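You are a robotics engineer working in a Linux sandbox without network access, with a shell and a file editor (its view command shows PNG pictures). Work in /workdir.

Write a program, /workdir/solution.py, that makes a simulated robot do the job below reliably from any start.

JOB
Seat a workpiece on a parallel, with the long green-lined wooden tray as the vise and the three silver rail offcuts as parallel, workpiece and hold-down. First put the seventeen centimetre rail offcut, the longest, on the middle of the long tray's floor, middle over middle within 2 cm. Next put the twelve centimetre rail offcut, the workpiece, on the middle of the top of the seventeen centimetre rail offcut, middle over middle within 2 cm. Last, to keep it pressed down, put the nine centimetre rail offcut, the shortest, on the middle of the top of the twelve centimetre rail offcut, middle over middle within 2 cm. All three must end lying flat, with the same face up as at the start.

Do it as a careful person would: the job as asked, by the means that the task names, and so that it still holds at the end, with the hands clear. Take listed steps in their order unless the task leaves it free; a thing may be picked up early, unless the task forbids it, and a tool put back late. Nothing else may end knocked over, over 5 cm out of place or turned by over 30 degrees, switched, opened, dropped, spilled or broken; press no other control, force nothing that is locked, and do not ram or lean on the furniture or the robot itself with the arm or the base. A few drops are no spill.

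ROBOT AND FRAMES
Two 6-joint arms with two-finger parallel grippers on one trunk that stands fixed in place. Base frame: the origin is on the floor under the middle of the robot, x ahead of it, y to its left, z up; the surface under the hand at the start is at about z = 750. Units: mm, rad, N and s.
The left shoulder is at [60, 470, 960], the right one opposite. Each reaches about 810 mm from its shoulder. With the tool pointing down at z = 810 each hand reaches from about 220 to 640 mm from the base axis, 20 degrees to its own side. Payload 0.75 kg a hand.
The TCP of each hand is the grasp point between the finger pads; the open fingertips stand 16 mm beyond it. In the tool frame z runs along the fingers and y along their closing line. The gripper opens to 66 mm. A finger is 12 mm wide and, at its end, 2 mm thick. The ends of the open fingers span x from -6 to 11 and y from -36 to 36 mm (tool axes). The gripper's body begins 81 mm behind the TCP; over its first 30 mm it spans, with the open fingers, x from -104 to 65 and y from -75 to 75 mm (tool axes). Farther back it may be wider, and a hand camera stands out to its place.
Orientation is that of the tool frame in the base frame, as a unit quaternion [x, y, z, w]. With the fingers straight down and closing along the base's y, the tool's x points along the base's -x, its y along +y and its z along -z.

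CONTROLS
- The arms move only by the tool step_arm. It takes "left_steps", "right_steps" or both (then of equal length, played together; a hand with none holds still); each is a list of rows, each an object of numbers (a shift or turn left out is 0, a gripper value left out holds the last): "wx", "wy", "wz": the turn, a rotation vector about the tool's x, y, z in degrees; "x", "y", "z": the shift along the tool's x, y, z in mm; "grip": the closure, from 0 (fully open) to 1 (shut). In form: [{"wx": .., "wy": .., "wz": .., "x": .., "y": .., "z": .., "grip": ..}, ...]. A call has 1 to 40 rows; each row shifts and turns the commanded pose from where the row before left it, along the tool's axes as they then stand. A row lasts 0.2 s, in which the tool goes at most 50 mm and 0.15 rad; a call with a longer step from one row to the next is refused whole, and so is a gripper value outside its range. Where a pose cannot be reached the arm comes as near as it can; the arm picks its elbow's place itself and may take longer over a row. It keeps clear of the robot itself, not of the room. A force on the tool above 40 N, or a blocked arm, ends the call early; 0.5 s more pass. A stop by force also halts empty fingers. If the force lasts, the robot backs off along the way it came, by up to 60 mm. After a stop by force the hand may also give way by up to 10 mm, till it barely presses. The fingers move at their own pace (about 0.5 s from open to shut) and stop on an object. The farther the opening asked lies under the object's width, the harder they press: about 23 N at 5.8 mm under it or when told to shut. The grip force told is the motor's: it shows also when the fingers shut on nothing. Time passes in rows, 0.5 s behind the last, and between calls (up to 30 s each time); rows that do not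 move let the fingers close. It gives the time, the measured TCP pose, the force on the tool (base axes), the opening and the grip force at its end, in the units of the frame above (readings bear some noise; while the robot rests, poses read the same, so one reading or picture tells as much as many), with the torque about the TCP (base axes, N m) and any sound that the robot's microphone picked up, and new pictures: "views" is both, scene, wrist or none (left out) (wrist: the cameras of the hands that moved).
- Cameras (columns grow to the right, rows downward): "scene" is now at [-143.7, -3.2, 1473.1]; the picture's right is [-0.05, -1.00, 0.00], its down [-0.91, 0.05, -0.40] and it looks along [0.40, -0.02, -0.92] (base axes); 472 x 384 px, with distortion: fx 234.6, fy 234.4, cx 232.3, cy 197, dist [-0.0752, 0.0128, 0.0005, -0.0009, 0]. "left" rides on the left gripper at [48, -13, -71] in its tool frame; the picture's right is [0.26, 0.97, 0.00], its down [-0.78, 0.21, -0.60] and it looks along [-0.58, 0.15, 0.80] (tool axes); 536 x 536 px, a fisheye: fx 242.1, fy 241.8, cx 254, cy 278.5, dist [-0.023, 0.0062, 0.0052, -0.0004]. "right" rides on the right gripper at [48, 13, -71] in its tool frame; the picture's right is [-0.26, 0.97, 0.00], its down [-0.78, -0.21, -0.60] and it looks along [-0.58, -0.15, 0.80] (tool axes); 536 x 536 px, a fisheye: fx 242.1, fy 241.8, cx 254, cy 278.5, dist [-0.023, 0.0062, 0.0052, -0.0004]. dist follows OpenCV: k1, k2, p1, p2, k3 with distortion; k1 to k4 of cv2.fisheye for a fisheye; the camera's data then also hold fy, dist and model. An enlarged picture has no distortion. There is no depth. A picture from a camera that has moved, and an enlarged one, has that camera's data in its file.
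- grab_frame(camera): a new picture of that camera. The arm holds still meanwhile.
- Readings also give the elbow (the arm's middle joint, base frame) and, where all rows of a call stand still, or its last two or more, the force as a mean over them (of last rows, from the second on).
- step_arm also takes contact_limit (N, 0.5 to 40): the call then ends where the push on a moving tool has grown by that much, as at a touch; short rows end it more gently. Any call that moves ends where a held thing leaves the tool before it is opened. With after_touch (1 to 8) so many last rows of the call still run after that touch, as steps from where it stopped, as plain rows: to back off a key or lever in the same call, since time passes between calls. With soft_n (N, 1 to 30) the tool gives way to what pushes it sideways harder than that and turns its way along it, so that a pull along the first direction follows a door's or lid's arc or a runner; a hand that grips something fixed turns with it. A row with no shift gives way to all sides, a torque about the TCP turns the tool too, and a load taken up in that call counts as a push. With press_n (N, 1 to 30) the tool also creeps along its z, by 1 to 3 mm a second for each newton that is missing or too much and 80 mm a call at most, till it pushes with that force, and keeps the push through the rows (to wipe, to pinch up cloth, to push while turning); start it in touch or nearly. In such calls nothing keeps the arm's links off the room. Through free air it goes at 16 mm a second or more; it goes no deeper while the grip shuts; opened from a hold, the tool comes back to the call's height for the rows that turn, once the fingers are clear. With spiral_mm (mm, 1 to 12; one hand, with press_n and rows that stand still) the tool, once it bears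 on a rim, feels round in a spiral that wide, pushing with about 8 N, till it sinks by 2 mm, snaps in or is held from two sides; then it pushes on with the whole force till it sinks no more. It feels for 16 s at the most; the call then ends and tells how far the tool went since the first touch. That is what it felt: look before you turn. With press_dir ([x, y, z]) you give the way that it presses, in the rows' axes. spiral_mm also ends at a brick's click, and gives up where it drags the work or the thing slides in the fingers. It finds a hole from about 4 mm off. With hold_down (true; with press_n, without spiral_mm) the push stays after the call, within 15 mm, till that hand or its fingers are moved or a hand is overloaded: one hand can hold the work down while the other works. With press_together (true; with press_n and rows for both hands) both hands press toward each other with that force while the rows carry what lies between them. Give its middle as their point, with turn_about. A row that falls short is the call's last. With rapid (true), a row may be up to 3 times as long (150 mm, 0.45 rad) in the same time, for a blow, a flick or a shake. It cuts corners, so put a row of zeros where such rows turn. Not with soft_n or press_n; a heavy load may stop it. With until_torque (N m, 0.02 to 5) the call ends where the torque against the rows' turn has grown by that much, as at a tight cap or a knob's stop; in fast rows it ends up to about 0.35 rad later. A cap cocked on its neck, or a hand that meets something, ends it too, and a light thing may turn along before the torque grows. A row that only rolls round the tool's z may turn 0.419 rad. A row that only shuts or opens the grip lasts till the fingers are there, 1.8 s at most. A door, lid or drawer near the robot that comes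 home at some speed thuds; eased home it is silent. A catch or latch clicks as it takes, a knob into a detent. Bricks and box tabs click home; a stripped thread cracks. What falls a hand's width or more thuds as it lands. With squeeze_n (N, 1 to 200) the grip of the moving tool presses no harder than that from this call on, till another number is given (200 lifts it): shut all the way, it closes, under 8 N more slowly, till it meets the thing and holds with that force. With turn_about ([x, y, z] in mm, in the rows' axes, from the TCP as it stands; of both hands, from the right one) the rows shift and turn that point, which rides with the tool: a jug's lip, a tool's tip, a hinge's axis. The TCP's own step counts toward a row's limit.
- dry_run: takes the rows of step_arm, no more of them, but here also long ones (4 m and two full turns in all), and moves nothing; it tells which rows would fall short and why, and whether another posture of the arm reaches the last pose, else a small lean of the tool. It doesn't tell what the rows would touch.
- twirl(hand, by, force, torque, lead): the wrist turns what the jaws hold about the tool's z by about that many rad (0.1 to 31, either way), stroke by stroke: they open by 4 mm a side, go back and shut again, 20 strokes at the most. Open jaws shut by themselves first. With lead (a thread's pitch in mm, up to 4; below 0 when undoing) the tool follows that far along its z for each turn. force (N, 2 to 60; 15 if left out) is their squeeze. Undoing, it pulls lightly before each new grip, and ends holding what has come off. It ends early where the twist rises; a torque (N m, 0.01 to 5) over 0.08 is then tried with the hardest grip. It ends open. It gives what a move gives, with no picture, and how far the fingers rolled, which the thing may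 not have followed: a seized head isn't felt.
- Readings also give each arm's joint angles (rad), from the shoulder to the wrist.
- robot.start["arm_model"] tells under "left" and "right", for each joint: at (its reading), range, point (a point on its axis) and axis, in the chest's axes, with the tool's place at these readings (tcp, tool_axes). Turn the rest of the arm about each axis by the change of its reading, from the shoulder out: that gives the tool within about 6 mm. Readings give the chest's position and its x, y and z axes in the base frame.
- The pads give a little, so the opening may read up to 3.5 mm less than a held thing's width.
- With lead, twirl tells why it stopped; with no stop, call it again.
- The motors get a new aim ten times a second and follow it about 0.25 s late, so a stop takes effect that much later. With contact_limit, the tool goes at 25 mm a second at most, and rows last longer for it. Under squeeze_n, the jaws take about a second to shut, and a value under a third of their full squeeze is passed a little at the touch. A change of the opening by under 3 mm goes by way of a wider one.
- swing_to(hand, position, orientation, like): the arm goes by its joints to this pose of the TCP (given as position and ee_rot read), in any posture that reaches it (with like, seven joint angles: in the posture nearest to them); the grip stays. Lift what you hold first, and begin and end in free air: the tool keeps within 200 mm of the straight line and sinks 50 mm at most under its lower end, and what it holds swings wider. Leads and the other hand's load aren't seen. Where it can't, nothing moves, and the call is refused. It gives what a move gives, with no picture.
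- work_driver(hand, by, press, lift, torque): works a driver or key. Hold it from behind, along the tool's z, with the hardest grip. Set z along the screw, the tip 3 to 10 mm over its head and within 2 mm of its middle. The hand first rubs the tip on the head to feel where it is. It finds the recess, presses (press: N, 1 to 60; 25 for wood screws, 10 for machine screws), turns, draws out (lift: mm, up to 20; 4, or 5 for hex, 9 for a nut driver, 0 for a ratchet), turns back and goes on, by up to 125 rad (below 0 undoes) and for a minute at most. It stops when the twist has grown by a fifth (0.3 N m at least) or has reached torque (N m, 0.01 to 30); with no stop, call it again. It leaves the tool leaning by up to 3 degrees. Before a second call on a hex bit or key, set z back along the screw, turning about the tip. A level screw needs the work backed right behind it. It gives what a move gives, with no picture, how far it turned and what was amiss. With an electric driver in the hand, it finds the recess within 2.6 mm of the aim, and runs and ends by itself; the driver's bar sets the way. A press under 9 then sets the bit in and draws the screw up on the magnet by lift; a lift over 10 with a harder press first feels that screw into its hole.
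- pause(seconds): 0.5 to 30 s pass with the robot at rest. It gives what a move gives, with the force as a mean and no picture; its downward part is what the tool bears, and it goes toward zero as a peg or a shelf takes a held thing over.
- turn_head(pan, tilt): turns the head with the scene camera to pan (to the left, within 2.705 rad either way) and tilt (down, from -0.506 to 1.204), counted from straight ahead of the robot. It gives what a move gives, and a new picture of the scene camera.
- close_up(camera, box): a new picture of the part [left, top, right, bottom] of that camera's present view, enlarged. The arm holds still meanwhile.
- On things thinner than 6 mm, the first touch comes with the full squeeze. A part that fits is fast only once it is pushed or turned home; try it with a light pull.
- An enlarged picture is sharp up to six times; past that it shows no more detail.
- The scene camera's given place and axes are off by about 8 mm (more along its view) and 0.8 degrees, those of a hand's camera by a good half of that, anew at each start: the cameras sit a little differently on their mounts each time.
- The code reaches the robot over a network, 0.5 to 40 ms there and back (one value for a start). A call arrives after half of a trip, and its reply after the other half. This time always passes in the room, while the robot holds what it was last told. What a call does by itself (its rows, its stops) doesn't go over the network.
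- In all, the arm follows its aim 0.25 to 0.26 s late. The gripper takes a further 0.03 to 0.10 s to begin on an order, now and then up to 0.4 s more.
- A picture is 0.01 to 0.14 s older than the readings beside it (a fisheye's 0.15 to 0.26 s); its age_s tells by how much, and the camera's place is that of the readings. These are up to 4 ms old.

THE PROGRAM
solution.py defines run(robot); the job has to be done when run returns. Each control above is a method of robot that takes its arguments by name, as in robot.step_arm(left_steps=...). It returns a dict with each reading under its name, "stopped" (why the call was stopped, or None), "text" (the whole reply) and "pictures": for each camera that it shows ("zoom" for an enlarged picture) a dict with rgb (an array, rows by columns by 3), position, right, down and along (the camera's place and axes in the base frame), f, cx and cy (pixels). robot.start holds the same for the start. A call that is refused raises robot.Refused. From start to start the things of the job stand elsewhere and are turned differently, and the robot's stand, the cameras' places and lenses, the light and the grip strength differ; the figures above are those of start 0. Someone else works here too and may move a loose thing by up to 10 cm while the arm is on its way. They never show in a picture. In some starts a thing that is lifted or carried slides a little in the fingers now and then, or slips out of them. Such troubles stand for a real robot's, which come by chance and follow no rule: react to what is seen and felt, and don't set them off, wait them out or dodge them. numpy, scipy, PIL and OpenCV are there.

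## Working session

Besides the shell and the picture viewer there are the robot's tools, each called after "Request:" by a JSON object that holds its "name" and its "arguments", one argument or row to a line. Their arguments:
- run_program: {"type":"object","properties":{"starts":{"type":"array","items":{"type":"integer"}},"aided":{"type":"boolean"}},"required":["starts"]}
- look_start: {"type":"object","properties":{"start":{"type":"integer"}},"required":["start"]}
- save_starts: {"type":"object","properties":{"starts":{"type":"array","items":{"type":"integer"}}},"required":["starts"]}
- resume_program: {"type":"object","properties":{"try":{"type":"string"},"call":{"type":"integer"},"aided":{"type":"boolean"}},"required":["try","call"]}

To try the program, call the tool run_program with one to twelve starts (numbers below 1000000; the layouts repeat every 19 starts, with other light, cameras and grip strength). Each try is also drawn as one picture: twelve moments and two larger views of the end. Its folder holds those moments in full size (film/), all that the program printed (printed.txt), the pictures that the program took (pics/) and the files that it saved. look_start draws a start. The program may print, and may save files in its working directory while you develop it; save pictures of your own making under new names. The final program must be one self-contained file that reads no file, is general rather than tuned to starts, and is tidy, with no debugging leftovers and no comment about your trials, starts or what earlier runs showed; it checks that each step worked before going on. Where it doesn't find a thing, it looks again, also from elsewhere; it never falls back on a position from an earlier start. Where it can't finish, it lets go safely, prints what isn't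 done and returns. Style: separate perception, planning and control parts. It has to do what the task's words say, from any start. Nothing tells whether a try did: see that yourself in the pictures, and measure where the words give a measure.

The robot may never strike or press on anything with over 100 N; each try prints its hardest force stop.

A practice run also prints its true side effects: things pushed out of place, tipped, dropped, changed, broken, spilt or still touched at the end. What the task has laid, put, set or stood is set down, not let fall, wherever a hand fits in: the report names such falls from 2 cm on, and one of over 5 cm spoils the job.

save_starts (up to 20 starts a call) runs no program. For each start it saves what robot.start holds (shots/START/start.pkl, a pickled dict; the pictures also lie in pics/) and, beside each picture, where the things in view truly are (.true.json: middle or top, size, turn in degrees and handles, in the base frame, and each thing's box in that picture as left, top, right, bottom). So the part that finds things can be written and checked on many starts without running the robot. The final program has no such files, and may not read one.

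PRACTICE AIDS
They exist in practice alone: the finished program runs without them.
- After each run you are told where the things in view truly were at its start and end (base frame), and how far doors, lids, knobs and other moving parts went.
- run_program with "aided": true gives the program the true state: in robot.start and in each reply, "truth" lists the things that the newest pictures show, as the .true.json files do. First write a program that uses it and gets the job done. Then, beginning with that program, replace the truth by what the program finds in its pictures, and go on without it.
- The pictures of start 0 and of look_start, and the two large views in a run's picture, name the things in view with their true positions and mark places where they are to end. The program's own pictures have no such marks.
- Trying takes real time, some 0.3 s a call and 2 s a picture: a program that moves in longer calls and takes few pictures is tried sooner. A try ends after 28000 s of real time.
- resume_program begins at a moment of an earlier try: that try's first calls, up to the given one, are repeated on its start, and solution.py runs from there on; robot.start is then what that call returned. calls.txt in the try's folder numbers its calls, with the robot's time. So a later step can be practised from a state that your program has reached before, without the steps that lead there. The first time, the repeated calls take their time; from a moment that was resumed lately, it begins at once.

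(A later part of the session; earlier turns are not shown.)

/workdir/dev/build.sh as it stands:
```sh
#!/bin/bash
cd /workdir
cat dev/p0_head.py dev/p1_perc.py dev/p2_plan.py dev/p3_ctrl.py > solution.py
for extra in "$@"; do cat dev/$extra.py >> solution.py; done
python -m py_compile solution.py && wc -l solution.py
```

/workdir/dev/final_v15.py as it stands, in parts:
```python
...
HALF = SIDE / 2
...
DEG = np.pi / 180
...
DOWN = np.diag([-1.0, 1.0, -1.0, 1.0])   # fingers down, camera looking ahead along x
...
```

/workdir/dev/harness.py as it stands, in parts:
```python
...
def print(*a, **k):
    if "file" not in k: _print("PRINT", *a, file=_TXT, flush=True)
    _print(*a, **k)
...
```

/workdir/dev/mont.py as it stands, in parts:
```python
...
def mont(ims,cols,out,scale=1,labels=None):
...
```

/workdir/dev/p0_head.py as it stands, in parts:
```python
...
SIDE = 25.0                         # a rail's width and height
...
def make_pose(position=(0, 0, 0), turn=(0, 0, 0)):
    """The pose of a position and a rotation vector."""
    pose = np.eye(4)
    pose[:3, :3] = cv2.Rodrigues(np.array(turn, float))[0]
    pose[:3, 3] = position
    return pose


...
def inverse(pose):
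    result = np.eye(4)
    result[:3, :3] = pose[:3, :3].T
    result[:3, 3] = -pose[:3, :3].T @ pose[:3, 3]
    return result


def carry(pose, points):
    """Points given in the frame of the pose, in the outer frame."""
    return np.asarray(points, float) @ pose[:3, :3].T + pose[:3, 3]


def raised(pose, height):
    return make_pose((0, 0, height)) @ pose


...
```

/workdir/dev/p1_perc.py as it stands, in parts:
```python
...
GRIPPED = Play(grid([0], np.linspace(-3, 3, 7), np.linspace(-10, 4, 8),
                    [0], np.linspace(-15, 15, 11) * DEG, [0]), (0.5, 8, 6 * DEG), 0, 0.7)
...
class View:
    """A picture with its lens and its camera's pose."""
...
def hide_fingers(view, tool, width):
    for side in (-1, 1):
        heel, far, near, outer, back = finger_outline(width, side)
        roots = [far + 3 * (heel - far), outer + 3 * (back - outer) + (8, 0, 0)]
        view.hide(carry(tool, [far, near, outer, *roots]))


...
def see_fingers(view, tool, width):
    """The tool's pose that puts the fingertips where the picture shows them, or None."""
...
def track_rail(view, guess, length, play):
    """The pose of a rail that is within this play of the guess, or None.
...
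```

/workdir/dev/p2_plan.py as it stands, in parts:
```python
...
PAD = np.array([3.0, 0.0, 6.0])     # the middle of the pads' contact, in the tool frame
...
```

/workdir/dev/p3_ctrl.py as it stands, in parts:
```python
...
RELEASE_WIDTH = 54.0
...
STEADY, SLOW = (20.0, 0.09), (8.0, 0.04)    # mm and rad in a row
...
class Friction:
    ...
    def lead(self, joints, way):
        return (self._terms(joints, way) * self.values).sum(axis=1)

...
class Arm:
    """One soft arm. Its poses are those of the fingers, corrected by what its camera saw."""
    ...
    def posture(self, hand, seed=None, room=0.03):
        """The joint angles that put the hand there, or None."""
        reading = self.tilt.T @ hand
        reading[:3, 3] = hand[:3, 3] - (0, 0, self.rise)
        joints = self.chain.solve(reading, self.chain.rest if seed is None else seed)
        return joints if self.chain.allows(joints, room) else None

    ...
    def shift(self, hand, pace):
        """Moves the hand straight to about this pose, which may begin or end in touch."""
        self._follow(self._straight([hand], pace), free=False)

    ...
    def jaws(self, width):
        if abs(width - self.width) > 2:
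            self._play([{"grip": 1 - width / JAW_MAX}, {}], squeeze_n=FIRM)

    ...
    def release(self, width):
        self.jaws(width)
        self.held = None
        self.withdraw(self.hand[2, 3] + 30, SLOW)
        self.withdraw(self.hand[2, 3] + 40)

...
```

```bash
cd /workdir; cat dev/mont.py; cat dev/harness.py
```

```text
import sys,cv2,numpy as np
def mont(ims,cols,out,scale=1,labels=None):
    ims=[cv2.resize(i,None,fx=scale,fy=scale,interpolation=cv2.INTER_AREA if scale<1 else cv2.INTER_CUBIC) if scale!=1 else i.copy() for i in ims]
    H=max(i.shape[0] for i in ims);W=max(i.shape[1] for i in ims)
    rows=(len(ims)+cols-1)//cols
    o=np.zeros((rows*H,cols*W,3),np.uint8)
    for j,im in enumerate(ims):
        if labels: cv2.putText(im,str(labels[j]),(3,14),0,0.45,(0,255,255),1)
        o[(j//cols)*H:(j//cols)*H+im.shape[0],(j%cols)*W:(j%cols)*W+im.shape[1]]=im
    cv2.imwrite(out,o)
if __name__=='__main__':
    mont([cv2.imread(f) for f in sys.argv[4:]],int(sys.argv[2]),sys.argv[1],float(sys.argv[3]),[f.split('/')[-1][:-4] for f in sys.argv[4:]])


# ---- dev harness (not part of the final program)
import pickle, time, traceback, sys
np.set_printoptions(precision=1, suppress=True, linewidth=200)
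_LOG = []; _T = {}; _TXT = open("trace.txt", "w")
def _p(*a): print(*a, file=_TXT, flush=True)
class _Spy:
    def __init__(self, robot):
        self._r = robot; self.start = robot.start; self.Refused = robot.Refused; self.n = 0; self.t = 0
    def __getattr__(self, name):
        def call(**k):
            r = getattr(self._r, name)(**k); self.n += 1; self.t = r.get("t", self.t)
            for t in r.get("truth", []):
                if "centre" in t: _T[t["name"].split()[0]] = t
            for sd in ("left", "right"):
                if sd + "_wrist_force" in r: _S[sd] = float(np.linalg.norm(r[sd + "_wrist_force"]))
                _S["grip" + sd] = r.get(sd + "_finger_force")
            if r.get("stopped"): _p("   STOPPED", name, r["stopped"][:70], r["left_position"], r["right_position"])
            if name == "dry_run": _p("   dry", r["text"][:110].replace("\n", " "))
            return r
        return call
_NM = {170: "seventeen", 120: "twelve", 90: "nine"}
def _f(P): return "None" if P is None else f"{P[:3,3]} h{np.degrees(heading_of(P)):.1f} p{np.degrees(np.arcsin(P[2,0])):.1f}"
def _tr(n):
    t = _T.get(n); return f"true {t['centre']} {t.get('yaw')}" + (f" TILT{t['tilt']}" if t.get("tilt") else "") if t else ""
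def _wrap(owner, name, after):
    f = owner[name] if isinstance(owner, dict) else getattr(owner, name)
    def g(*a, **k):
        r = f(*a, **k); after(r, *a, **k); return r
    if isinstance(owner, dict): owner[name] = g
    else: setattr(owner, name, g)
_G = globals(); _S = {}
_vi = View.__init__
def _vinit(self, picture):
    _vi(self, picture); self.picture = picture; self.no = len(_LOG); _LOG.append(dict(picture=picture, uses=[]))
View.__init__ = _vinit
def _use(view, kind, **k): _LOG[view.no]["uses"].append(dict(kind=kind, pose=view.pose.copy(), clear=np.packbits(view.clear > 0), truth=dict(_T), **k))
_wrap(_G, "fit_edges", lambda r, *a, **k: _S.update(fit=r, fits=_S.get("fits", [])[-2:] + [r]))
def _sup():
    f = _S["fit"]; return " ".join(f"{k[0:2]}{f.support[k]:.2f}/{f.shown[k]:.1f}" for k in ("side", "slot", "front", "back"))
def _a_track(r, view, guess, length, play):
    _S["fit"] = next((f for f in _S["fits"][-3:] if f.pose is r), _S["fits"][-2])
    _use(view, "track", guess=guess, length=length, held=play is GRIPPED, result=r, fit=_S["fit"].pose)
    _p(f"  #{view.no} track{'H' if play is GRIPPED else 'L' if play is LYING else 'S'} {length}", _f(r), "d", None if r is None else (inverse(guess) @ r)[:3, 3], _sup(), _tr(_NM[length]))
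_wrap(_G, "track_rail", _a_track)
def _a_find(r, view, middle, reach, tops, lengths, slopes):
    _use(view, "find", middle=middle, reach=reach, tops=tops, lengths=lengths, result=r)
    _p(f"  #{view.no} find", lengths, "; ".join(f"{l} {_f(p)} {_tr(_NM[l])}" for l, p in r.items()))
_wrap(_G, "find_rails", _a_find)
def _a_tray(r, view, guess, *a, **k):
    _use(view, "tray", guess=guess, result=r)
    _S["ts"] = " ".join(f"{n[0:2]}{_S['fit'].support[n]:.2f}/{_S['fit'].shown[n]:.2f}" for n in ("side", "end"))
    if r is None or not view.fisheye: _p(f"  #{view.no} tray", _f(r), _S["ts"], _tr("capture"))
_wrap(_G, "fit_tray", _a_tray)
_wrap(Arm, "true_up", lambda r, arm, view, tray: _p(f"  #{view.no} tray", _f(r), "tilt", np.degrees(turn_between(np.eye(4), arm.tilt))[:2], f"rise {arm.rise:.1f}", _S["ts"], _tr("capture")))
def _a_miss(r, view, rail, length):
    _use(view, "track", guess=rail, length=length, held=False, result=None if r else rail, fit=_S["fit"].pose, stub=True)
    _p(f"  #{view.no} stub {length} missing {r}", "d", (inverse(rail) @ _S["fit"].pose)[:3, 3], _sup(), f"len {_S['fit'].shown['side'] * length:.0f}")
_wrap(_G, "is_missing", _a_miss)
_wrap(_G, "see_fingers", lambda r, view, tool, w: _p(f"  #{view.no} fingers", None if r is None else (inverse(tool) @ r)[:3, 3]))
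def _a_follow(r, arm, path, free=True):
    _p(f"   c{arm.robot.n} t{arm.robot.t:.0f} {arm.side[0]} at", arm.hand[:3, 3], "err", arm.reading[:3, 3] - arm.chain.pose(path[-1])[:3, 3], "dq", np.round((arm.joints - path[-1]) * 1000).astype(int), "fr", np.round(arm.friction.values[1:3].ravel() * 1000).astype(int), f"w{arm.width} el{arm.joints[2]:.2f} F{_S[arm.side]:.0f}", "" if free else "feel")
_wrap(Arm, "_follow", _a_follow)
_FR = []
_ff = Arm._follow
def _follow2(arm, path, free=True):
    b, a0 = arm.joints.copy(), arm.aim.copy(); _, way = arm.friction.aims(b, arm.aim, path); _ff(arm, path, free)
    _FR.append(dict(side=arm.side, before=b, aim0=a0, path=np.array(path), way=way, aim=arm.aim.copy(), q=arm.joints.copy(), free=free, held=arm.held is not None, n=arm.robot.n))
Arm._follow = _follow2
_wrap(Arm, "jaws", lambda r, arm, w: _p(f"   c{arm.robot.n} {arm.side[0]} jaws {w} -> {arm.width} N{_S.get('grip' + arm.side)} at", arm.hand[:3, 3]))
_wrap(Arm, "relax", lambda r, arm, lead=None: _p(f"   c{arm.robot.n} {arm.side[0]} relax at", arm.hand[:3, 3]))
if hasattr(Arm, "ease_grip"): _wrap(Arm, "ease_grip", lambda r, arm: _p(f"  ease {arm.width} N{_S.get('grip' + arm.side)}"))
_wrap(Job, "see_held", lambda r, job, arm: _p("     held", _f(arm.held @ DOWN)))
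def _a_plan(r, job, aside):
    p = r[0] if isinstance(r, tuple) else r
    s = f"PLAN {job.length} {p.arm.side} pitch {np.degrees(p.pitch):.0f} lean {np.degrees(p.lean):.0f} {_f(p.start)} -> {_f(p.goal)}"
    _p(s); _S.setdefault("plans", []).append(f"{job.length}{p.arm.side[0]}{np.degrees(p.pitch):.0f}" + (f"L{np.degrees(p.lean):.0f}" if p.lean else "" if p.to_seat else "relay"))
_wrap(Job, "choose_plan", _a_plan)
for _n in ("advance", "leave"):
    def _mk(f):
        def g(job):
            try: return f(job)
            except (Trouble, job.robot.Refused): raise
            except Exception: _print("CRASH", traceback.format_exc()[-600:]); _p(traceback.format_exc()); raise
        return g
    setattr(Job, _n, _mk(getattr(Job, _n)))
_print = print
def print(*a, **k):
    if "file" not in k: _print("PRINT", *a, file=_TXT, flush=True)
    _print(*a, **k)
_run = run
def run(robot):
    spy = _Spy(robot); t0 = time.time()
    try: _run(spy)
    except Exception: _print(traceback.format_exc()[-1500:]); _p(traceback.format_exc())
    _print(" ".join(_S.get("plans", [])), *(f"TILT {n} {t['tilt']}" for n, t in _T.items() if n in _NM.values() and t.get("tilt", 0) > 3), f"calls {spy.n} pics {len(_LOG)} t {spy.t:.0f} real {time.time()-t0:.0f}")
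    pickle.dump(_LOG, open("log.pkl", "wb")); pickle.dump(_FR, open("fr.pkl", "wb"))
```

```bash
cd /workdir; ls runs/056_start122/pics/*.png | tail -n 10; P=runs/056_start122/pics; python dev/mont.py dev/a.png 4 0.7 $P/125_right.png $P/162_right.png $P/164_right.png $P/169_right.png $P/183_right.png $P/185_right.png $P/188_right.png $P/192_right.png $P/198_right.png $P/200_right.png $P/202_right.png $P/207_right.png; sed -n '150,228p' runs/056_start122/calls.txt | tr '\n' ';' | cut -c1-2500
```

```text
runs/056_start122/pics/221_right.png
runs/056_start122/pics/223_right.png
runs/056_start122/pics/228_right.png
runs/056_start122/pics/230_right.png
runs/056_start122/pics/234_right.png
runs/056_start122/pics/239_right.png
runs/056_start122/pics/244_right.png
runs/056_start122/pics/248_right.png
runs/056_start122/pics/251_right.png
runs/056_start122/pics/263_right.png
150 268.8 s step_arm;151 269.6 s swing_to;152 273.1 s step_arm;153 273.8 s step_arm;154 276.2 s step_arm;155 277.0 s step_arm;156 285.5 s step_arm;157 286.2 s step_arm;158 295.4 s dry_run;159 297.6 s step_arm;160 299.3 s step_arm;161 300.0 s step_arm;162 303.4 s dry_run;163 304.9 s step_arm;164 306.2 s step_arm;165 307.5 s step_arm;166 308.3 s step_arm;167 311.8 s step_arm;168 312.6 s step_arm;169 315.6 s step_arm;170 316.4 s step_arm;171 319.7 s step_arm;172 321.2 s step_arm;173 322.5 s step_arm;174 323.2 s step_arm;175 326.1 s step_arm;176 327.8 s step_arm;177 329.0 s step_arm;178 330.8 s step_arm;179 331.5 s step_arm;180 334.3 s step_arm;181 335.4 s step_arm;182 337.0 s step_arm;183 340.7 s step_arm;184 341.4 s swing_to;185 342.6 s step_arm;186 345.5 s step_arm;187 346.3 s step_arm;188 348.7 s step_arm;189 349.5 s step_arm;190 356.0 s dry_run;191 360.6 s step_arm;192 362.3 s step_arm;193 363.0 s step_arm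;194 368.4 s step_arm;195 369.1 s step_arm;196 373.2 s dry_run;197 374.8 s step_arm;198 375.5 s step_arm;199 380.3 s step_arm;200 381.6 s step_arm;201 383.2 s step_arm;202 384.5 s step_arm;203 385.2 s step_arm;204 389.7 s step_arm;205 391.4 s step_arm;206 392.2 s step_arm;207 393.9 s step_arm;208 394.6 s step_arm;209 403.3 s step_arm;210 405.7 s step_arm;211 406.4 s step_arm;212 408.0 s step_arm;213 409.5 s step_arm;214 410.2 s step_arm;215 411.6 s step_arm;216 413.2 s step_arm;217 414.5 s step_arm;218 415.8 s step_arm;219 417.2 s step_arm;220 418.7 s step_arm;221 420.0 s step_arm;222 421.1 s step_arm;223 423.1 s step_arm;224 424.8 s step_arm;225 425.6 s step_arm;226 429.7 s step_arm;227 430.5 s swing_to;228 431.6 s step_arm;
```

View /workdir/dev/a.png

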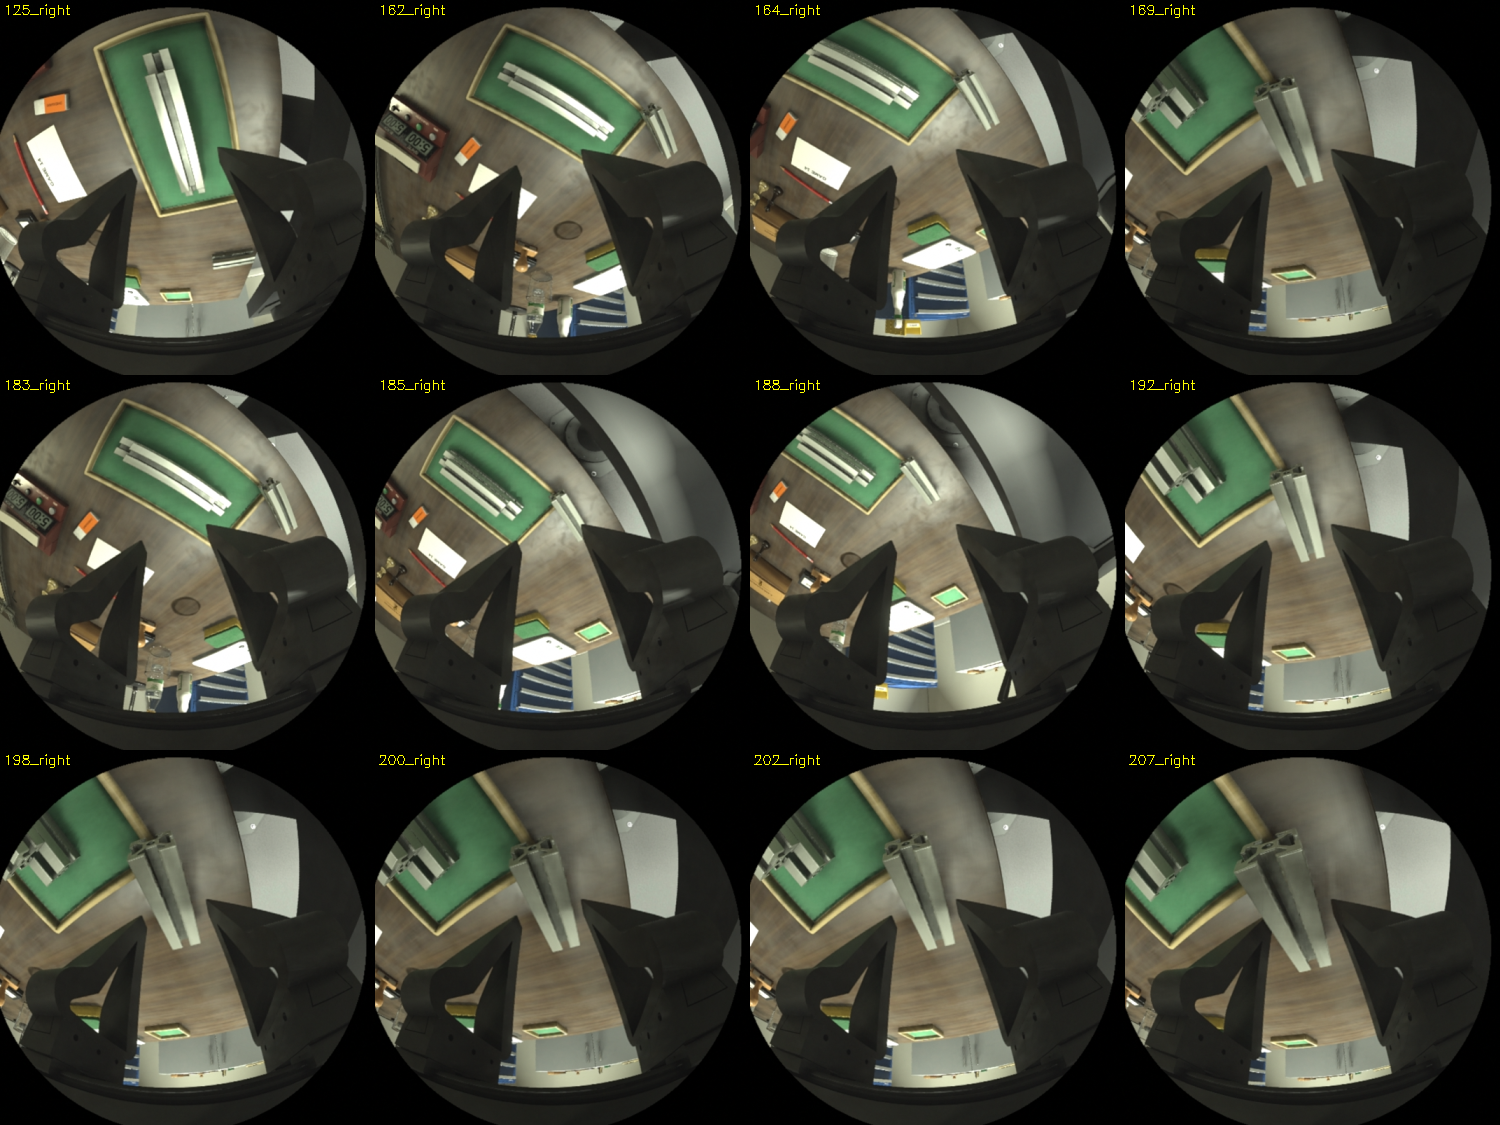

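```bash
cd /workdir; P=runs/056_start122/pics; L=$(ls $P/*.png | awk -F/ '{n=$NF+0; if (n>=212) print}'); echo $L | tr ' ' '\n' | xargs -n1 basename | tr '\n' ' '; python dev/mont.py dev/b.png 4 0.7 $L
```

```text
212_right.png 221_right.png 223_right.png 228_right.png 230_right.png 234_right.png 239_right.png 244_right.png 248_right.png 251_right.png 263_right.png 
```

View /workdir/dev/b.png

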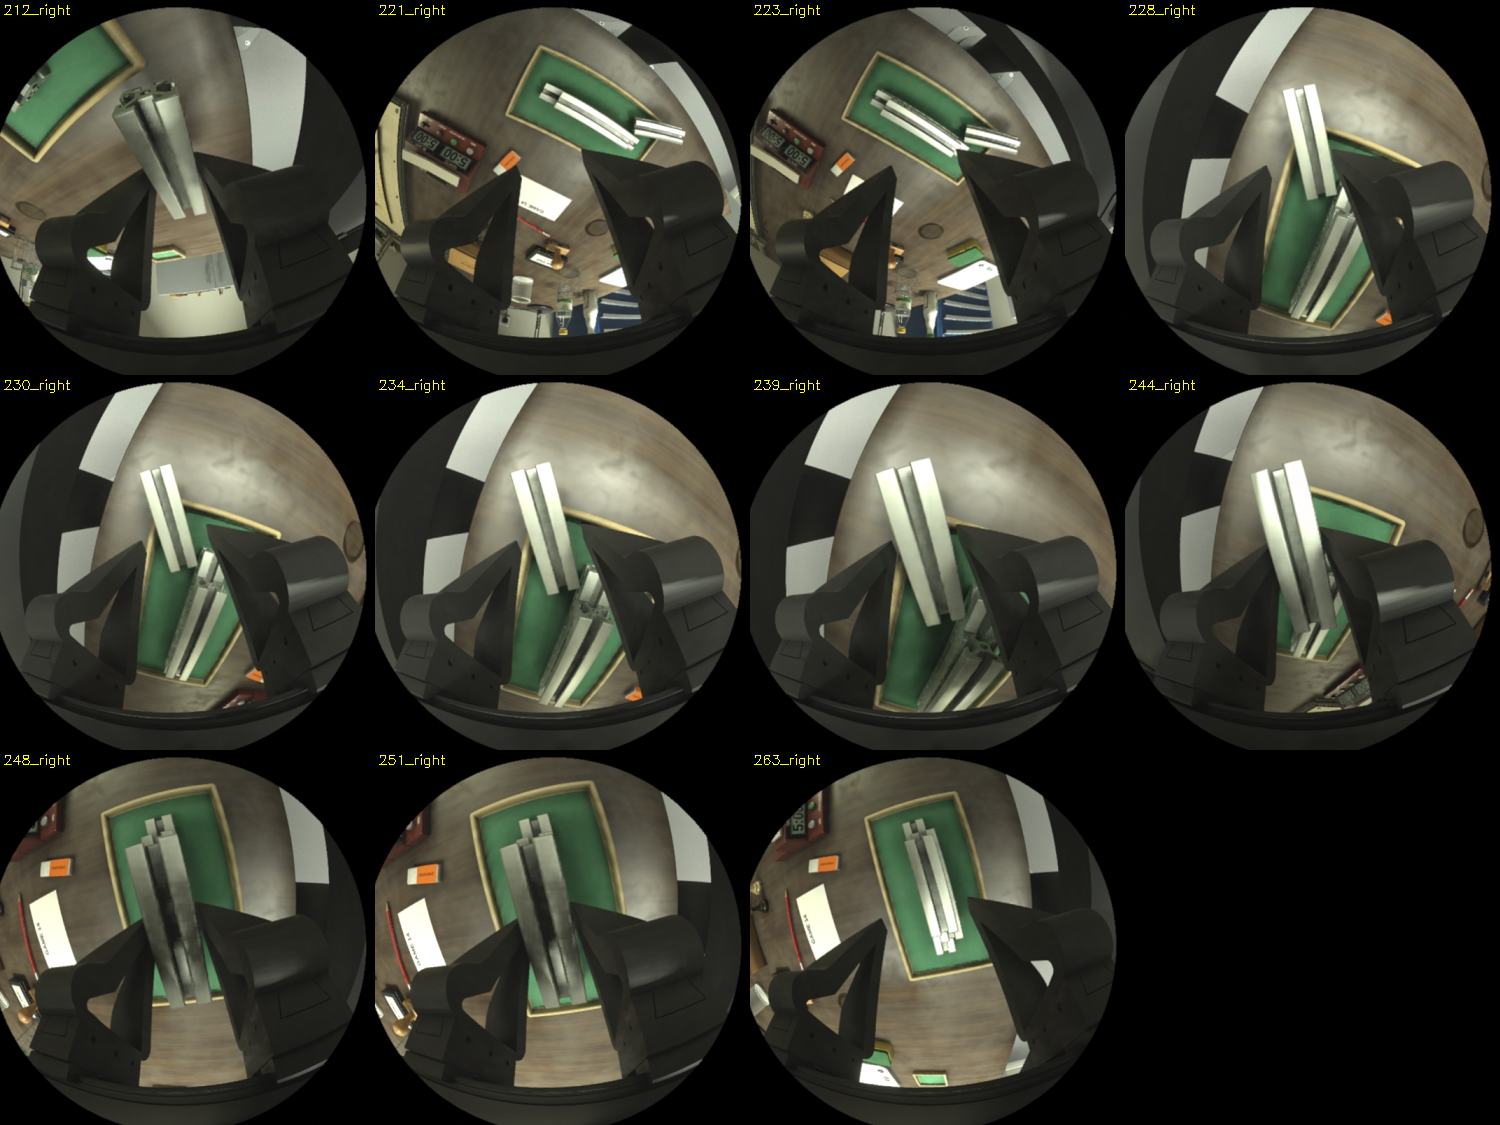

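```bash
cd /workdir; python - <<'E'
import cv2,sys
sys.path.insert(0,'dev')
from mont import mont
P='runs/056_start122/pics/'
boxes={'234':(210,220,390,480),'239':(190,260,370,520),'244':(180,200,360,460),'248':(150,60,330,320),'251':(150,60,330,320),'263':(170,70,350,330)}
ims=[cv2.imread(P+k+'_right.png')[b[1]:b[3],b[0]:b[2]] for k,b in boxes.items()]
mont(ims,3,'dev/a.png',2.4,list(boxes))
E
```

```text
(no output)
```

View /workdir/dev/a.png

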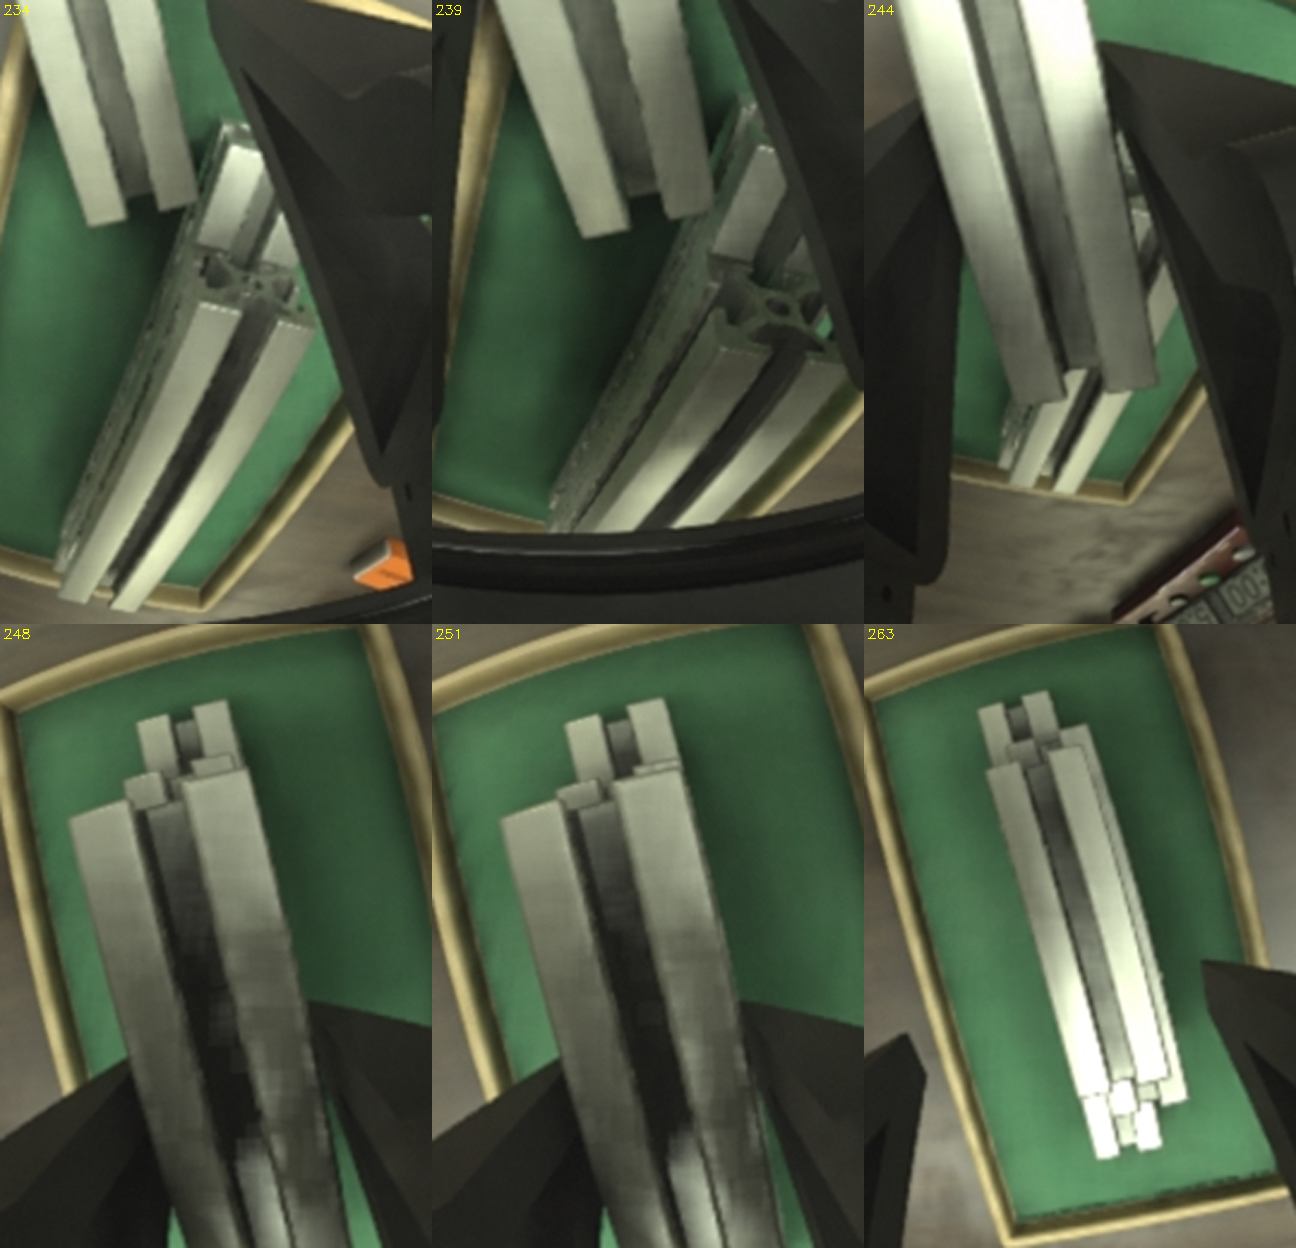

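```bash
cd /workdir; cat > solution.py <<'E'
import numpy as np
from scipy.spatial.transform import Rotation
def run(robot):
    def show(tag, r):
        R = Rotation.from_quat(r["right_ee_rot"]).as_matrix()
        print(tag, r["right_position"], "z", R[:, 2].round(2), "y", R[:, 1].round(2), "w", r["right_width"], "F", r["right_wrist_force"],
              [(t["name"][:4], t["centre"], t.get("yaw"), t.get("tilt")) for t in r["truth"] if "rail" in t["name"]])
    show("before", robot.step_arm(right_steps=[{}], views="both"))
    show("open", robot.step_arm(right_steps=[{"grip": 1 - 54 / 66}, {}], squeeze_n=30, views="both"))
    show("up", robot.step_arm(right_steps=[{"z": -8}] * 4 + [{}] * 3, views="both"))
E
```

```text
(no output)
```

Request:
{"name": "resume_program", "arguments": {
  "try": "056_start122",
  "call": 221,
  "aided": true
}}

```text
start 122: the program ran to its end; ended at 424 s after 3 calls; force stops 0; side effects: none; picture: runs/060_start122/film.png
truly, at the start (base frame, mm): seventeen centimetre rail offcut middle [234.0, -20.0, 763.0], turned 0.0 degrees; capture tray top [353.0, -62.0, 755.0], turned -174.0 degrees; twelve centimetre rail offcut middle [293.0, -224.0, 763.0], turned -90.0 degrees; nine centimetre rail offcut middle [277.0, 216.0, 763.0], turned -90.0 degrees; clock rocker middle [569.0, -270.0, 813.0], turned to -6.0 degrees (shut -6.0, open 6.0); clock start button middle [521.0, -248.0, 771.0], slid to -0.0 (shut 0.0, open 3.0); clock minutes button middle [521.0, -209.0, 771.0], slid to -0.0 (shut 0.0, open 3.0); clock reset button middle [521.0, -287.0, 771.0], slid to -0.0 (shut 0.0, open 3.0); clock power switch middle [521.0, -335.0, 772.0], slid to 14.0 (shut 0.0, open 14.0); chess clock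 middle [563.0, -270.0, 779.0], turned -90.0 degrees; eraser middle [515.0, -135.0, 756.0], turned -15.0 degrees; battery lid middle [610.0, -270.0, 778.0], turned to -0.0 degrees (shut 0.0, open 88.0); capture tray middle [353.0, -62.0, 758.0], turned -174.0 degrees; score card middle [560.0, -40.0, 750.0], turned -86.0 degrees; sponge middle [550.0, 265.0, 766.0]; pencil middle [635.0, -40.0, 754.0], turned -96.0 degrees
truly, at the end (base frame, mm): seventeen centimetre rail offcut middle [358.0, -61.0, 768.0], turned 5.0 degrees; capture tray top [357.0, -62.0, 755.0], turned -175.0 degrees; twelve centimetre rail offcut middle [348.0, -61.0, 793.0], turned 7.0 degrees; nine centimetre rail offcut middle [352.0, -61.0, 818.0], turned -173.0 degrees; capture tray middle [357.0, -62.0, 758.0], turned -175.0 degrees; eraser middle [515.0, -135.0, 756.0], turned -15.0 degrees; score card middle [560.0, -40.0, 750.0], turned -86.0 degrees; clock minutes button middle [521.0, -209.0, 771.0], slid to -0.0 (shut 0.0, open 3.0); clock start button middle [521.0, -248.0, 771.0], slid to -0.0 (shut 0.0, open 3.0); pencil middle [635.0, -40.0, 754.0], turned -96.0 degrees; clock reset button middle [521.0, -287.0, 771.0], slid to -0.0 (shut 0.0, open 3.0); clock rocker middle [569.0, -270.0, 813.0], turned to -6.0 degrees (shut -6.0, open 6.0); weighing tray middle [430.0, 420.0, 758.0], turned -90.0 degrees; chess clock middle [563.0, -270.0, 779.0], turned -90.0 degrees; battery lid middle [610.0, -270.0, 778.0], turned to -0.0 degrees (shut 0.0, open 88.0); rubber stamp middle [670.0, 90.0, 789.0], turned -80.0 degrees
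truly, parts that move: clock rocker turns from -6 (shut) to 6 (open) degrees: -6 at the start, -6 to -6 on the way, -6 at the end; clock start button slides from 0 (shut) to 3 (open) mm: -0 at the start, -0 to -0 on the way, -0 at the end; clock minutes button slides from 0 (shut) to 3 (open) mm: -0 at the start, -0 to -0 on the way, -0 at the end; clock reset button slides from 0 (shut) to 3 (open) mm: -0 at the start, -0 to -0 on the way, -0 at the end; clock power switch slides from 0 (shut) to 14 (open) mm: 14 at the start, 14 to 14 on the way, 14 at the end; battery lid turns from 0 (shut) to 88 (open) degrees: -0 at the start, -0 to -0 on the way, -0 at the end
before [353.3, -55.6, 821.7] z [-0.01 -0.25 -0.97] y [-0.99 -0.11  0.04] w 24.7 F [6.3, 11.2, 8.9] [('seve', [357.0, -61.0, 768.0], 5.0, 0), ('twel', [358.0, -60.0, 793.0], 5.0, 0), ('nine', [359.0, -61.0, 820.0], -175.0, 1)]
open [353.0, -56.1, 820.8] z [-0.01 -0.25 -0.97] y [-0.99 -0.11  0.04] w 53.4 F [3.4, 5.0, 5.4] [('seve', [358.0, -61.0, 768.0], 5.0, 0), ('twel', [346.0, -61.0, 793.0], 7.0, 9), ('nine', [345.0, -62.0, 819.0], -173.0, 9)]
up [352.5, -51.8, 844.3] z [-0.02 -0.26 -0.96] y [-0.99 -0.11  0.05] w 53.6 F [-8.7, -15.0, -1.6] [('seve', [358.0, -61.0, 768.0], 5.0, 0), ('twel', [348.0, -61.0, 793.0], 7.0, 0), ('nine', [352.0, -61.0, 818.0], -173.0, 0)]
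```

```bash
cd /workdir; cp solution.py dev/release_exp.py; cp dev/final_v15.py solution.py
```

```text
(no output)
```

```bash
cd /workdir; md5sum solution.py dev/final_v15.py; cat runs/056_start122/pics/251_right.json | head -c 900; echo; cat > dev/depth.py <<'E'
import sys, glob, re, numpy as np
sys.path.insert(0, '/workdir')
from solution import *
rows = []
for f in sorted(glob.glob('/workdir/runs/0[345]*_start*/trace.txt')):
    plan = None; first = False
    for line in open(f):
        if line.startswith('PLAN'): plan = line.split(); first = True
        m = re.match(r'\s+held \[\s*(\S+)\s+(\S+)\s+(\S+?)\s*\] h(\S+) p(\S+)', line)
        if m and plan:
            x, y, z, h, p = map(float, m.groups())
            rows.append((f.split('/')[-2], int(plan[1]), float(plan[4]), float(plan[6]), first, x, y, z, h, p)); first = False
print(len(rows))
out = []
for r in rows:
    x, y, z, h, p = r[5:]
    # held @ DOWN: its x axis has z component sin(p); the rail's down axis in the hand's frame
    down = np.array([-np.sin(p * DEG), 0, np.cos(p * DEG)])
    tips = np.array([(-1.3, 0, 16), (8, 0, 16)]) - (x, y, z)
    out.append(HALF - (tips @ down).max())
out = np.array(out); first = np.array([r[4] for r in rows])
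print('clearance pct first', np.percentile(out[first], [0, 1, 5, 25, 50, 75, 95, 100]).round(1), first.sum())
print('clearance pct later', np.percentile(out[~first], [0, 1, 5, 25, 50, 75, 95, 100]).round(1))
for i in np.argsort(out)[:30]: print(round(out[i], 1), rows[i])
E
python dev/depth.py
```

```text
9f3e71133cdc925371966c4e505b02f2  solution.py
9f3e71133cdc925371966c4e505b02f2  dev/final_v15.py
{"position": [346.5, -86.5, 913.3], "right": [-0.9908, 0.1346, -0.0147], "down": [0.1185, 0.9149, 0.386], "along": [0.0654, 0.3807, -0.9224], "f": 242.1, "cx": 254.0, "cy": 278.5, "fy": 241.8, "dist": [-0.023, 0.0062, 0.0052, -0.0004], "model": "fisheye", "age_s": 0.207}
769
clearance pct first [ 1.3  1.6  2.5  4.1  5.   6.   8.1 20.9] 261
clearance pct later [ 0.6  1.2  2.2  3.9  5.1  6.6  8.7 20.9]
0.6 ('044_start82', 170, 0.0, 0.0, False, 2.6, 0.2, 4.6, 0.4, -5.4)
0.7 ('044_start82', 170, 0.0, 0.0, False, 2.7, 0.1, 4.7, 0.5, -5.6)
1.0 ('044_start83', 120, 15.0, 0.0, False, 3.0, 0.0, 5.4, 1.0, -15.2)
1.2 ('044_start88', 90, 25.0, 0.0, False, 2.9, 0.9, 5.9, -0.1, -25.2)
1.2 ('044_start88', 90, 25.0, 0.0, False, 2.9, 0.9, 5.9, -0.1, -25.2)
1.2 ('044_start88', 90, 25.0, 0.0, False, 2.9, 0.9, 5.9, -0.1, -25.2)
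1.3 ('044_start88', 90, 25.0, 0.0, True, 2.9, -0.1, 6.0, -0.2, -24.9)
1.3 ('052_start78', 90, 20.0, 0.0, False, 5.8, 0.3, 4.9, 1.2, -20.3)
1.4 ('052_start78', 90, 20.0, 0.0, False, 5.9, -0.0, 4.9, 1.4, -20.6)
1.4 ('043_start73', 90, 10.0, 0.0, True, -1.1, 0.6, 6.3, 0.5, -9.9)
1.5 ('044_start83', 120, 15.0, 0.0, False, 3.1, 0.0, 5.9, 1.1, -15.3)
1.5 ('044_start95', 90, 15.0, 0.0, False, 4.6, 0.1, 5.5, -0.5, -15.8)
1.5 ('044_start82', 170, 0.0, 0.0, True, 2.8, -0.3, 5.4, 0.2, -5.1)
1.6 ('033_start15', 170, -5.0, 0.0, False, 4.1, 0.7, 5.1, 0.1, -0.4)
1.6 ('044_start95', 90, 15.0, 0.0, False, 4.3, 0.1, 5.7, -0.3, -15.3)
1.7 ('052_start70', 120, 20.0, 0.0, True, 2.5, -0.7, 6.5, -0.2, -21.0)
1.7 ('043_start69', 90, 0.0, 0.0, True, 1.0, -0.4, 5.2, 0.4, 0.3)
1.8 ('043_start70', 90, 10.0, 0.0, True, 2.0, 0.2, 6.0, 0.7, -7.4)
1.8 ('052_start70', 120, 20.0, 0.0, False, 3.5, -0.3, 6.3, -0.1, -21.3)
1.9 ('044_start95', 90, 15.0, 0.0, True, 3.9, 0.0, 6.1, 0.0, -15.0)
1.9 ('043_start73', 90, 10.0, 0.0, False, -1.7, 0.4, 6.9, 0.1, -9.8)
1.9 ('052_start70', 120, 20.0, 0.0, True, 2.2, -0.6, 6.9, -0.0, -21.2)
1.9 ('052_start70', 120, 20.0, 0.0, False, 3.5, -0.4, 6.4, 0.1, -21.5)
2.0 ('043_start73', 120, 5.0, 0.0, False, 4.8, 0.6, 5.8, -0.0, -5.7)
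2.1 ('052_start70', 120, 20.0, 0.0, True, 1.3, -1.0, 7.4, -0.1, -21.1)
2.1 ('043_start70', 120, 15.0, 0.0, False, 4.0, -0.4, 6.3, 0.1, -16.3)
2.1 ('043_start70', 120, 15.0, 0.0, False, 4.0, -1.0, 6.3, -0.1, -16.2)
2.1 ('043_start73', 90, 10.0, 0.0, False, -1.2, 0.6, 7.0, 0.3, -9.7)
2.1 ('052_start70', 120, 20.0, 0.0, False, 3.3, -0.4, 6.7, 0.2, -22.1)
2.2 ('052_start70', 120, 20.0, 0.0, False, 4.4, -0.1, 6.3, 0.2, -21.0)
```

```bash
cd /workdir; ls shots | head -3; cat > dev/t38.py <<'E'
import sys, json, pickle, numpy as np
sys.path.insert(0, '/workdir')
from solution import *
from PIL import Image
np.set_printoptions(precision=1, suppress=True)
s = pickle.load(open('/workdir/shots/0/start.pkl', 'rb'))
def reading(s, side): return make_pose(s[side + '_position'], Rotation.from_quat(s[side + '_ee_rot']).as_rotvec())
cam = inverse(reading(s, 'right')) @ View(s['pictures']['right']).pose
def load(n):
    p = json.load(open(f'/workdir/runs/056_start122/pics/{n}_right.json')); p['rgb'] = np.array(Image.open(f'/workdir/runs/056_start122/pics/{n}_right.png').convert('RGB'))
    v = View(p); return v, v.pose @ inverse(cam)
for n in ('014', '162', '183', '221', '223', '228'):
    v, tool = load(n); f = see_fingers(v, tool, 40); print(n, None if f is None else (inverse(tool) @ f)[:3, 3])
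v, tool = load('221'); mount = inverse(see_fingers(v, tool, 40)) @ tool
for n, w, pitch in (('207', 40, 15), ('212', 24.7, 15), ('239', 40, 15), ('244', 24.7, 15), ('248', 24.7, 15), ('251', 24.7, 15)):
    v, tool = load(n); v.pose = tool @ mount @ inverse(tool) @ v.pose; hide_fingers(v, tool, w)
    held = inverse(make_pose((0, 0, 2.5), (0, -pitch * DEG, 0)) @ DOWN @ make_pose(-PAD))
    r = track_rail(v, tool @ held, 90, GRIPPED)
    if r is None: print(n, None); continue
    h = inverse(tool) @ r
    tips = carry(inverse(h), [(-1.3, 0, 16), (8, 0, 16)])
    print(n, 'tool', tool[:3, 3], 'held', h[:3, 3], 'pitch', np.degrees(np.arcsin((h @ DOWN)[2, 0])).round(1), 'tips over underside', tips[:, 2] + HALF, 'rail', r[:3, 3], np.degrees(np.arcsin(r[2, 0])).round(1))
E
python dev/t38.py
```

```text
0
1
10
014 [ 1.6 -0.4  4.4]
162 [ 1.3 -0.5  5. ]
183 [ 1.2 -0.5  5.4]
221 [ 1.8 -0.4  3.8]
223 [ 1.7 -0.3  4.2]
228 [ 0.9 -1.   7. ]
207 tool [277.1  86.7 788.1] held [ 5.2 -0.6 11.9] pitch -16.5 tips over underside [10.4  7.7] rail [276.9  83.7 775.5] -6.4
212 tool [280.3 108.  816.9] held [ 4.9  0.2 12.9] pitch -18.5 tips over underside [11.5  8.6] rail [279.5 108.3 803.1] 3.3
239 tool [296.9  35.4 788.7] held [2.5 2.3 6.3] pitch 7.6 tips over underside [2.4 3.6] rail [296.   40.8 784. ] -17.1
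244 tool [310.3  22.2 847.4] held [ 3.1 -0.7 11.3] pitch 2.9 tips over underside [7.6 8.1] rail [306.6  26.5 837.1] -10.4
248 tool [346.1 -48.7 845.9] held [ 4.8 -1.5 17.1] pitch -4.4 tips over underside [14.1 13.4] rail [348.5 -57.4 830.5] -19.0
251 tool [352.1 -55.5 832.7] held [ 4.2 -1.1 15.1] pitch -2.0 tips over underside [11.8 11.5] rail [353.4 -63.  818.9] -15.7
```

```bash
cd /workdir; sed -i "s/('239', 40, 15), ('244', 24.7, 15), ('248', 24.7, 15), ('251', 24.7, 15)/('239', 40, -10), ('244', 24.7, -10), ('248', 24.7, -10), ('251', 24.7, -10), ('251', 24.7, -15)/" dev/t38.py; python dev/t38.py | tail -n 5
```

```text
239 tool [296.9  35.4 788.7] held [2.3 2.2 6.9] pitch 10.5 tips over underside [2.9 4.5] rail [295.9  40.8 783.4] -14.2
244 tool [310.3  22.2 847.4] held [ 2.1 -0.   5.6] pitch 18.4 tips over underside [1.6 4.5] rail [308.4  25.  842.4] 5.0
248 tool [346.1 -48.7 845.9] held [ 2.5 -0.   5.4] pitch 18.3 tips over underside [1.3 4.2] rail [346.5 -52.5 841.2] 3.8
251 tool [352.1 -55.5 832.7] held [2.5 0.  5. ] pitch 18.3 tips over underside [0.9 3.8] rail [352.3 -59.1 828.4] 4.7
251 tool [352.1 -55.5 832.7] held [2.6 0.  5. ] pitch 18.2 tips over underside [0.8 3.7] rail [352.3 -59.2 828.5] 4.5
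```

```bash
cd /workdir; cat dev/after_stop.py | head -30; cat dev/ed.py; cat > dev/rel_exp.py <<'E'


def run(robot):
    print("arm_model" in robot.start, [k for k in robot.start if "chest" in k])
    arm = Arm(robot, "right")
    arm.aim = arm.joints + arm.friction.lead(arm.joints, np.array([0, 1, 0, 0, 0, 0]) * WAY)
    def show(tag):
        r = robot.step_arm(right_steps=[{}], views="wrist")
        print(tag, r["right_position"], "w", r["right_width"], "F", r["right_wrist_force"],
              [(t["name"][:4], t["centre"], t.get("yaw"), t.get("tilt")) for t in r["truth"] if "rail" in t["name"]])
    arm.jaws(SIDE + 8); show("ajar")
    arm.shift(raised(arm.hand, 6), SLOW); show("risen")
    arm.jaws(RELEASE_WIDTH); show("open")
    arm.release(RELEASE_WIDTH); show("up")
E
grep -h -B8 -A4 "relax" runs/054_start70/trace.txt | tail -n 26 | cut -c1-170
```

```text
_init = Job.__init__
def _init2(job, robot):
    _init(job, robot)
    arm = job.arms[0]
    arm.friction.values[1:3] = np.array([(-26, 19), (-10, 8)]) / 1000
    arm.friction.doubt *= 0.1
    seat = level_pose((374, -58, 767.5), -87.3 * DEG)
    plan = Plan(arm, level_pose((246, 77, 762.5), -90.4 * DEG), seat, seat, ROOM, 10 * DEG)
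    arm.held = inverse(plan.hand(np.eye(4)))
    arm.way = [plan.taken, *plan.way()]
    arm.aim = arm._idle_aim()
    job.stack_in_doubt = True
Job.__init__ = _init2
def sub(path, a, b):
    path='/workdir/dev/'+{'h':'p0_head','p':'p1_perc','l':'p2_plan','c':'p3_ctrl'}.get(path,path)+'.py'
    s=open(path).read(); assert s.count(a)==1,(s.count(a),a); open(path,'w').write(s.replace(a,b))
   dry every row is in reach
   c107 t170 l at [413.1 351.8 797.1] err [ 2.4 -1.7 -0.1] dq [ 1  5 -7  3 -3  5] fr [-20  22 -15   9] w39.8 el2.12 F12 
   c108 t171 l at [410.1 354.  798. ] err [-0.6  0.5  0.8] dq [ 1 -4  3 -8  1  2] fr [-19  21 -15   9] w39.8 el2.13 F15 
  #26 find [90] 90 [413.9 353.7 761.4] h5.5 p0.4 true [412.0, 352.0, 763.0] -90.0
   c110 t175 l at [416.6 351.3 780.9] err [ 2.5 -2.4  0.8] dq [  5   4 -12  -4   7   6] fr [-20  20 -12   8] w39.8 el2.11 F12 
   c111 t176 l at [415.6 352.8 780.4] err [ 1.5 -0.9  0.3] dq [ 1  2 -4 -3 -1  0] fr [-21  21 -12   8] w39.8 el2.12 F15 
   c112 t178 l at [415.4 354.3 768.4] err [-0.4  0.4 -1.9] dq [ 0  5  0 -3 -3  3] fr [-21  21 -12   8] w39.8 el2.12 F7 feel
   c113 l relax at [416.9 353.3 769.7]
  #27 find [90] 90 [415.2 353.9 759.1] h5.3 p3.1 true [412.0, 352.0, 763.0] -90.0
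   c115 l jaws 0 -> 24.3 N33.0 at [417.5 352.2 769.9]
   c116 t183 l at [415.4 350.4 785.7] err [ 0.7 -1.5 -0.2] dq [ 5  3 -4 -6  0  3] fr [-21  21 -12   8] w24.3 el2.11 F16 feel
   c118 t186 l at [419.8 353.4 816.3] err [ 2.5 -0.7  1. ] dq [ -2   3 -10   5   6 -11] fr [-22  21 -10   7] w25.2 el2.09 F11 
--
     held [4.3 0.8 8.8] h0.6 p-9.2
  #31 tray [434.5  20.8 755. ] h99.0 p0.0 tilt [-0.7 -1.1] rise 0.7 si1.00/0.66 en0.00/0.00 true [435.0, 20.0, 758.0] -176.0
  #31 stub 120 missing False d [ 0.3  1.5 -0.1] si1.00/0.1 sl1.00/0.1 fr0.00/0.0 ba1.00/1.0 len 13
   c129 t205 l at [435.4  12.8 832.5] err [ 0.  -1.   1.6] dq [ 2  1 -8 -2  6  3] fr [-30  20  -5   8] w24.6 el0.86 F4 feel
   c130 t206 l at [435.4  13.2 830.9] err [ 0.  -0.6  2. ] dq [  1   1 -10  -2  10   3] fr [-30  20  -5   8] w24.6 el0.87 F4 feel
   c131 t208 l at [434.8  13.4 828.6] err [-0.6 -0.4  1.7] dq [ 2 -1 -4 -2  6  5] fr [-30  20  -5   8] w24.6 el0.87 F9 feel
   c132 t209 l at [435.1  13.4 826. ] err [-0.3 -0.4  1.1] dq [ 1 -3  3 -2 -2  1] fr [-30  20  -5   8] w24.6 el0.88 F14 feel
   c133 t211 l at [435.3  13.2 825.9] err [-0.1 -0.6  3. ] dq [ 1 -6  2  0 -1  0] fr [-30  20  -5   8] w24.6 el0.88 F7 feel
   c134 l relax at [435.2  13.1 825.8]
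   c135 l jaws 54.0 -> 54.5 N0.1 at [433.2  13.  823.9]
   c136 t215 l at [433.7  22.2 856.9] err [1.2 4.2 3. ] dq [ -5 -18  24  -4  -9  -3] fr [-30  20  -5   8] w54.5 el0.92 F17 feel
   c137 t217 l at [432.8  31.4 901.5] err [0.2 2.5 4.6] dq [ -4 -18  18   4  -6  -3] fr [-30  20  -5   8] w54.5 el0.91 F8 feel
  #32 tray [436.4  20.3 755. ] h99.0 p0.0 tilt [-0.8 -1.3] rise 1.0 si1.00/0.91 en0.84/1.00 true [435.0, 20.0, 758.0] -176.0
```

```bash
cd /workdir; python - <<'E'
s=open('dev/rel_exp.py').read()
s=s.replace("np.array([0, 1, 0, 0, 0, 0]) * WAY","np.sign(arm.posture(raised(arm.hand, -4), arm.joints) - arm.joints)").replace('''    print("arm_model" in robot.start, [k for k in robot.start if "chest" in k])\n''','')
open('dev/rel_exp.py','w').write(s)
E
dev/build.sh rel_exp
```

```text
1558 solution.py
```

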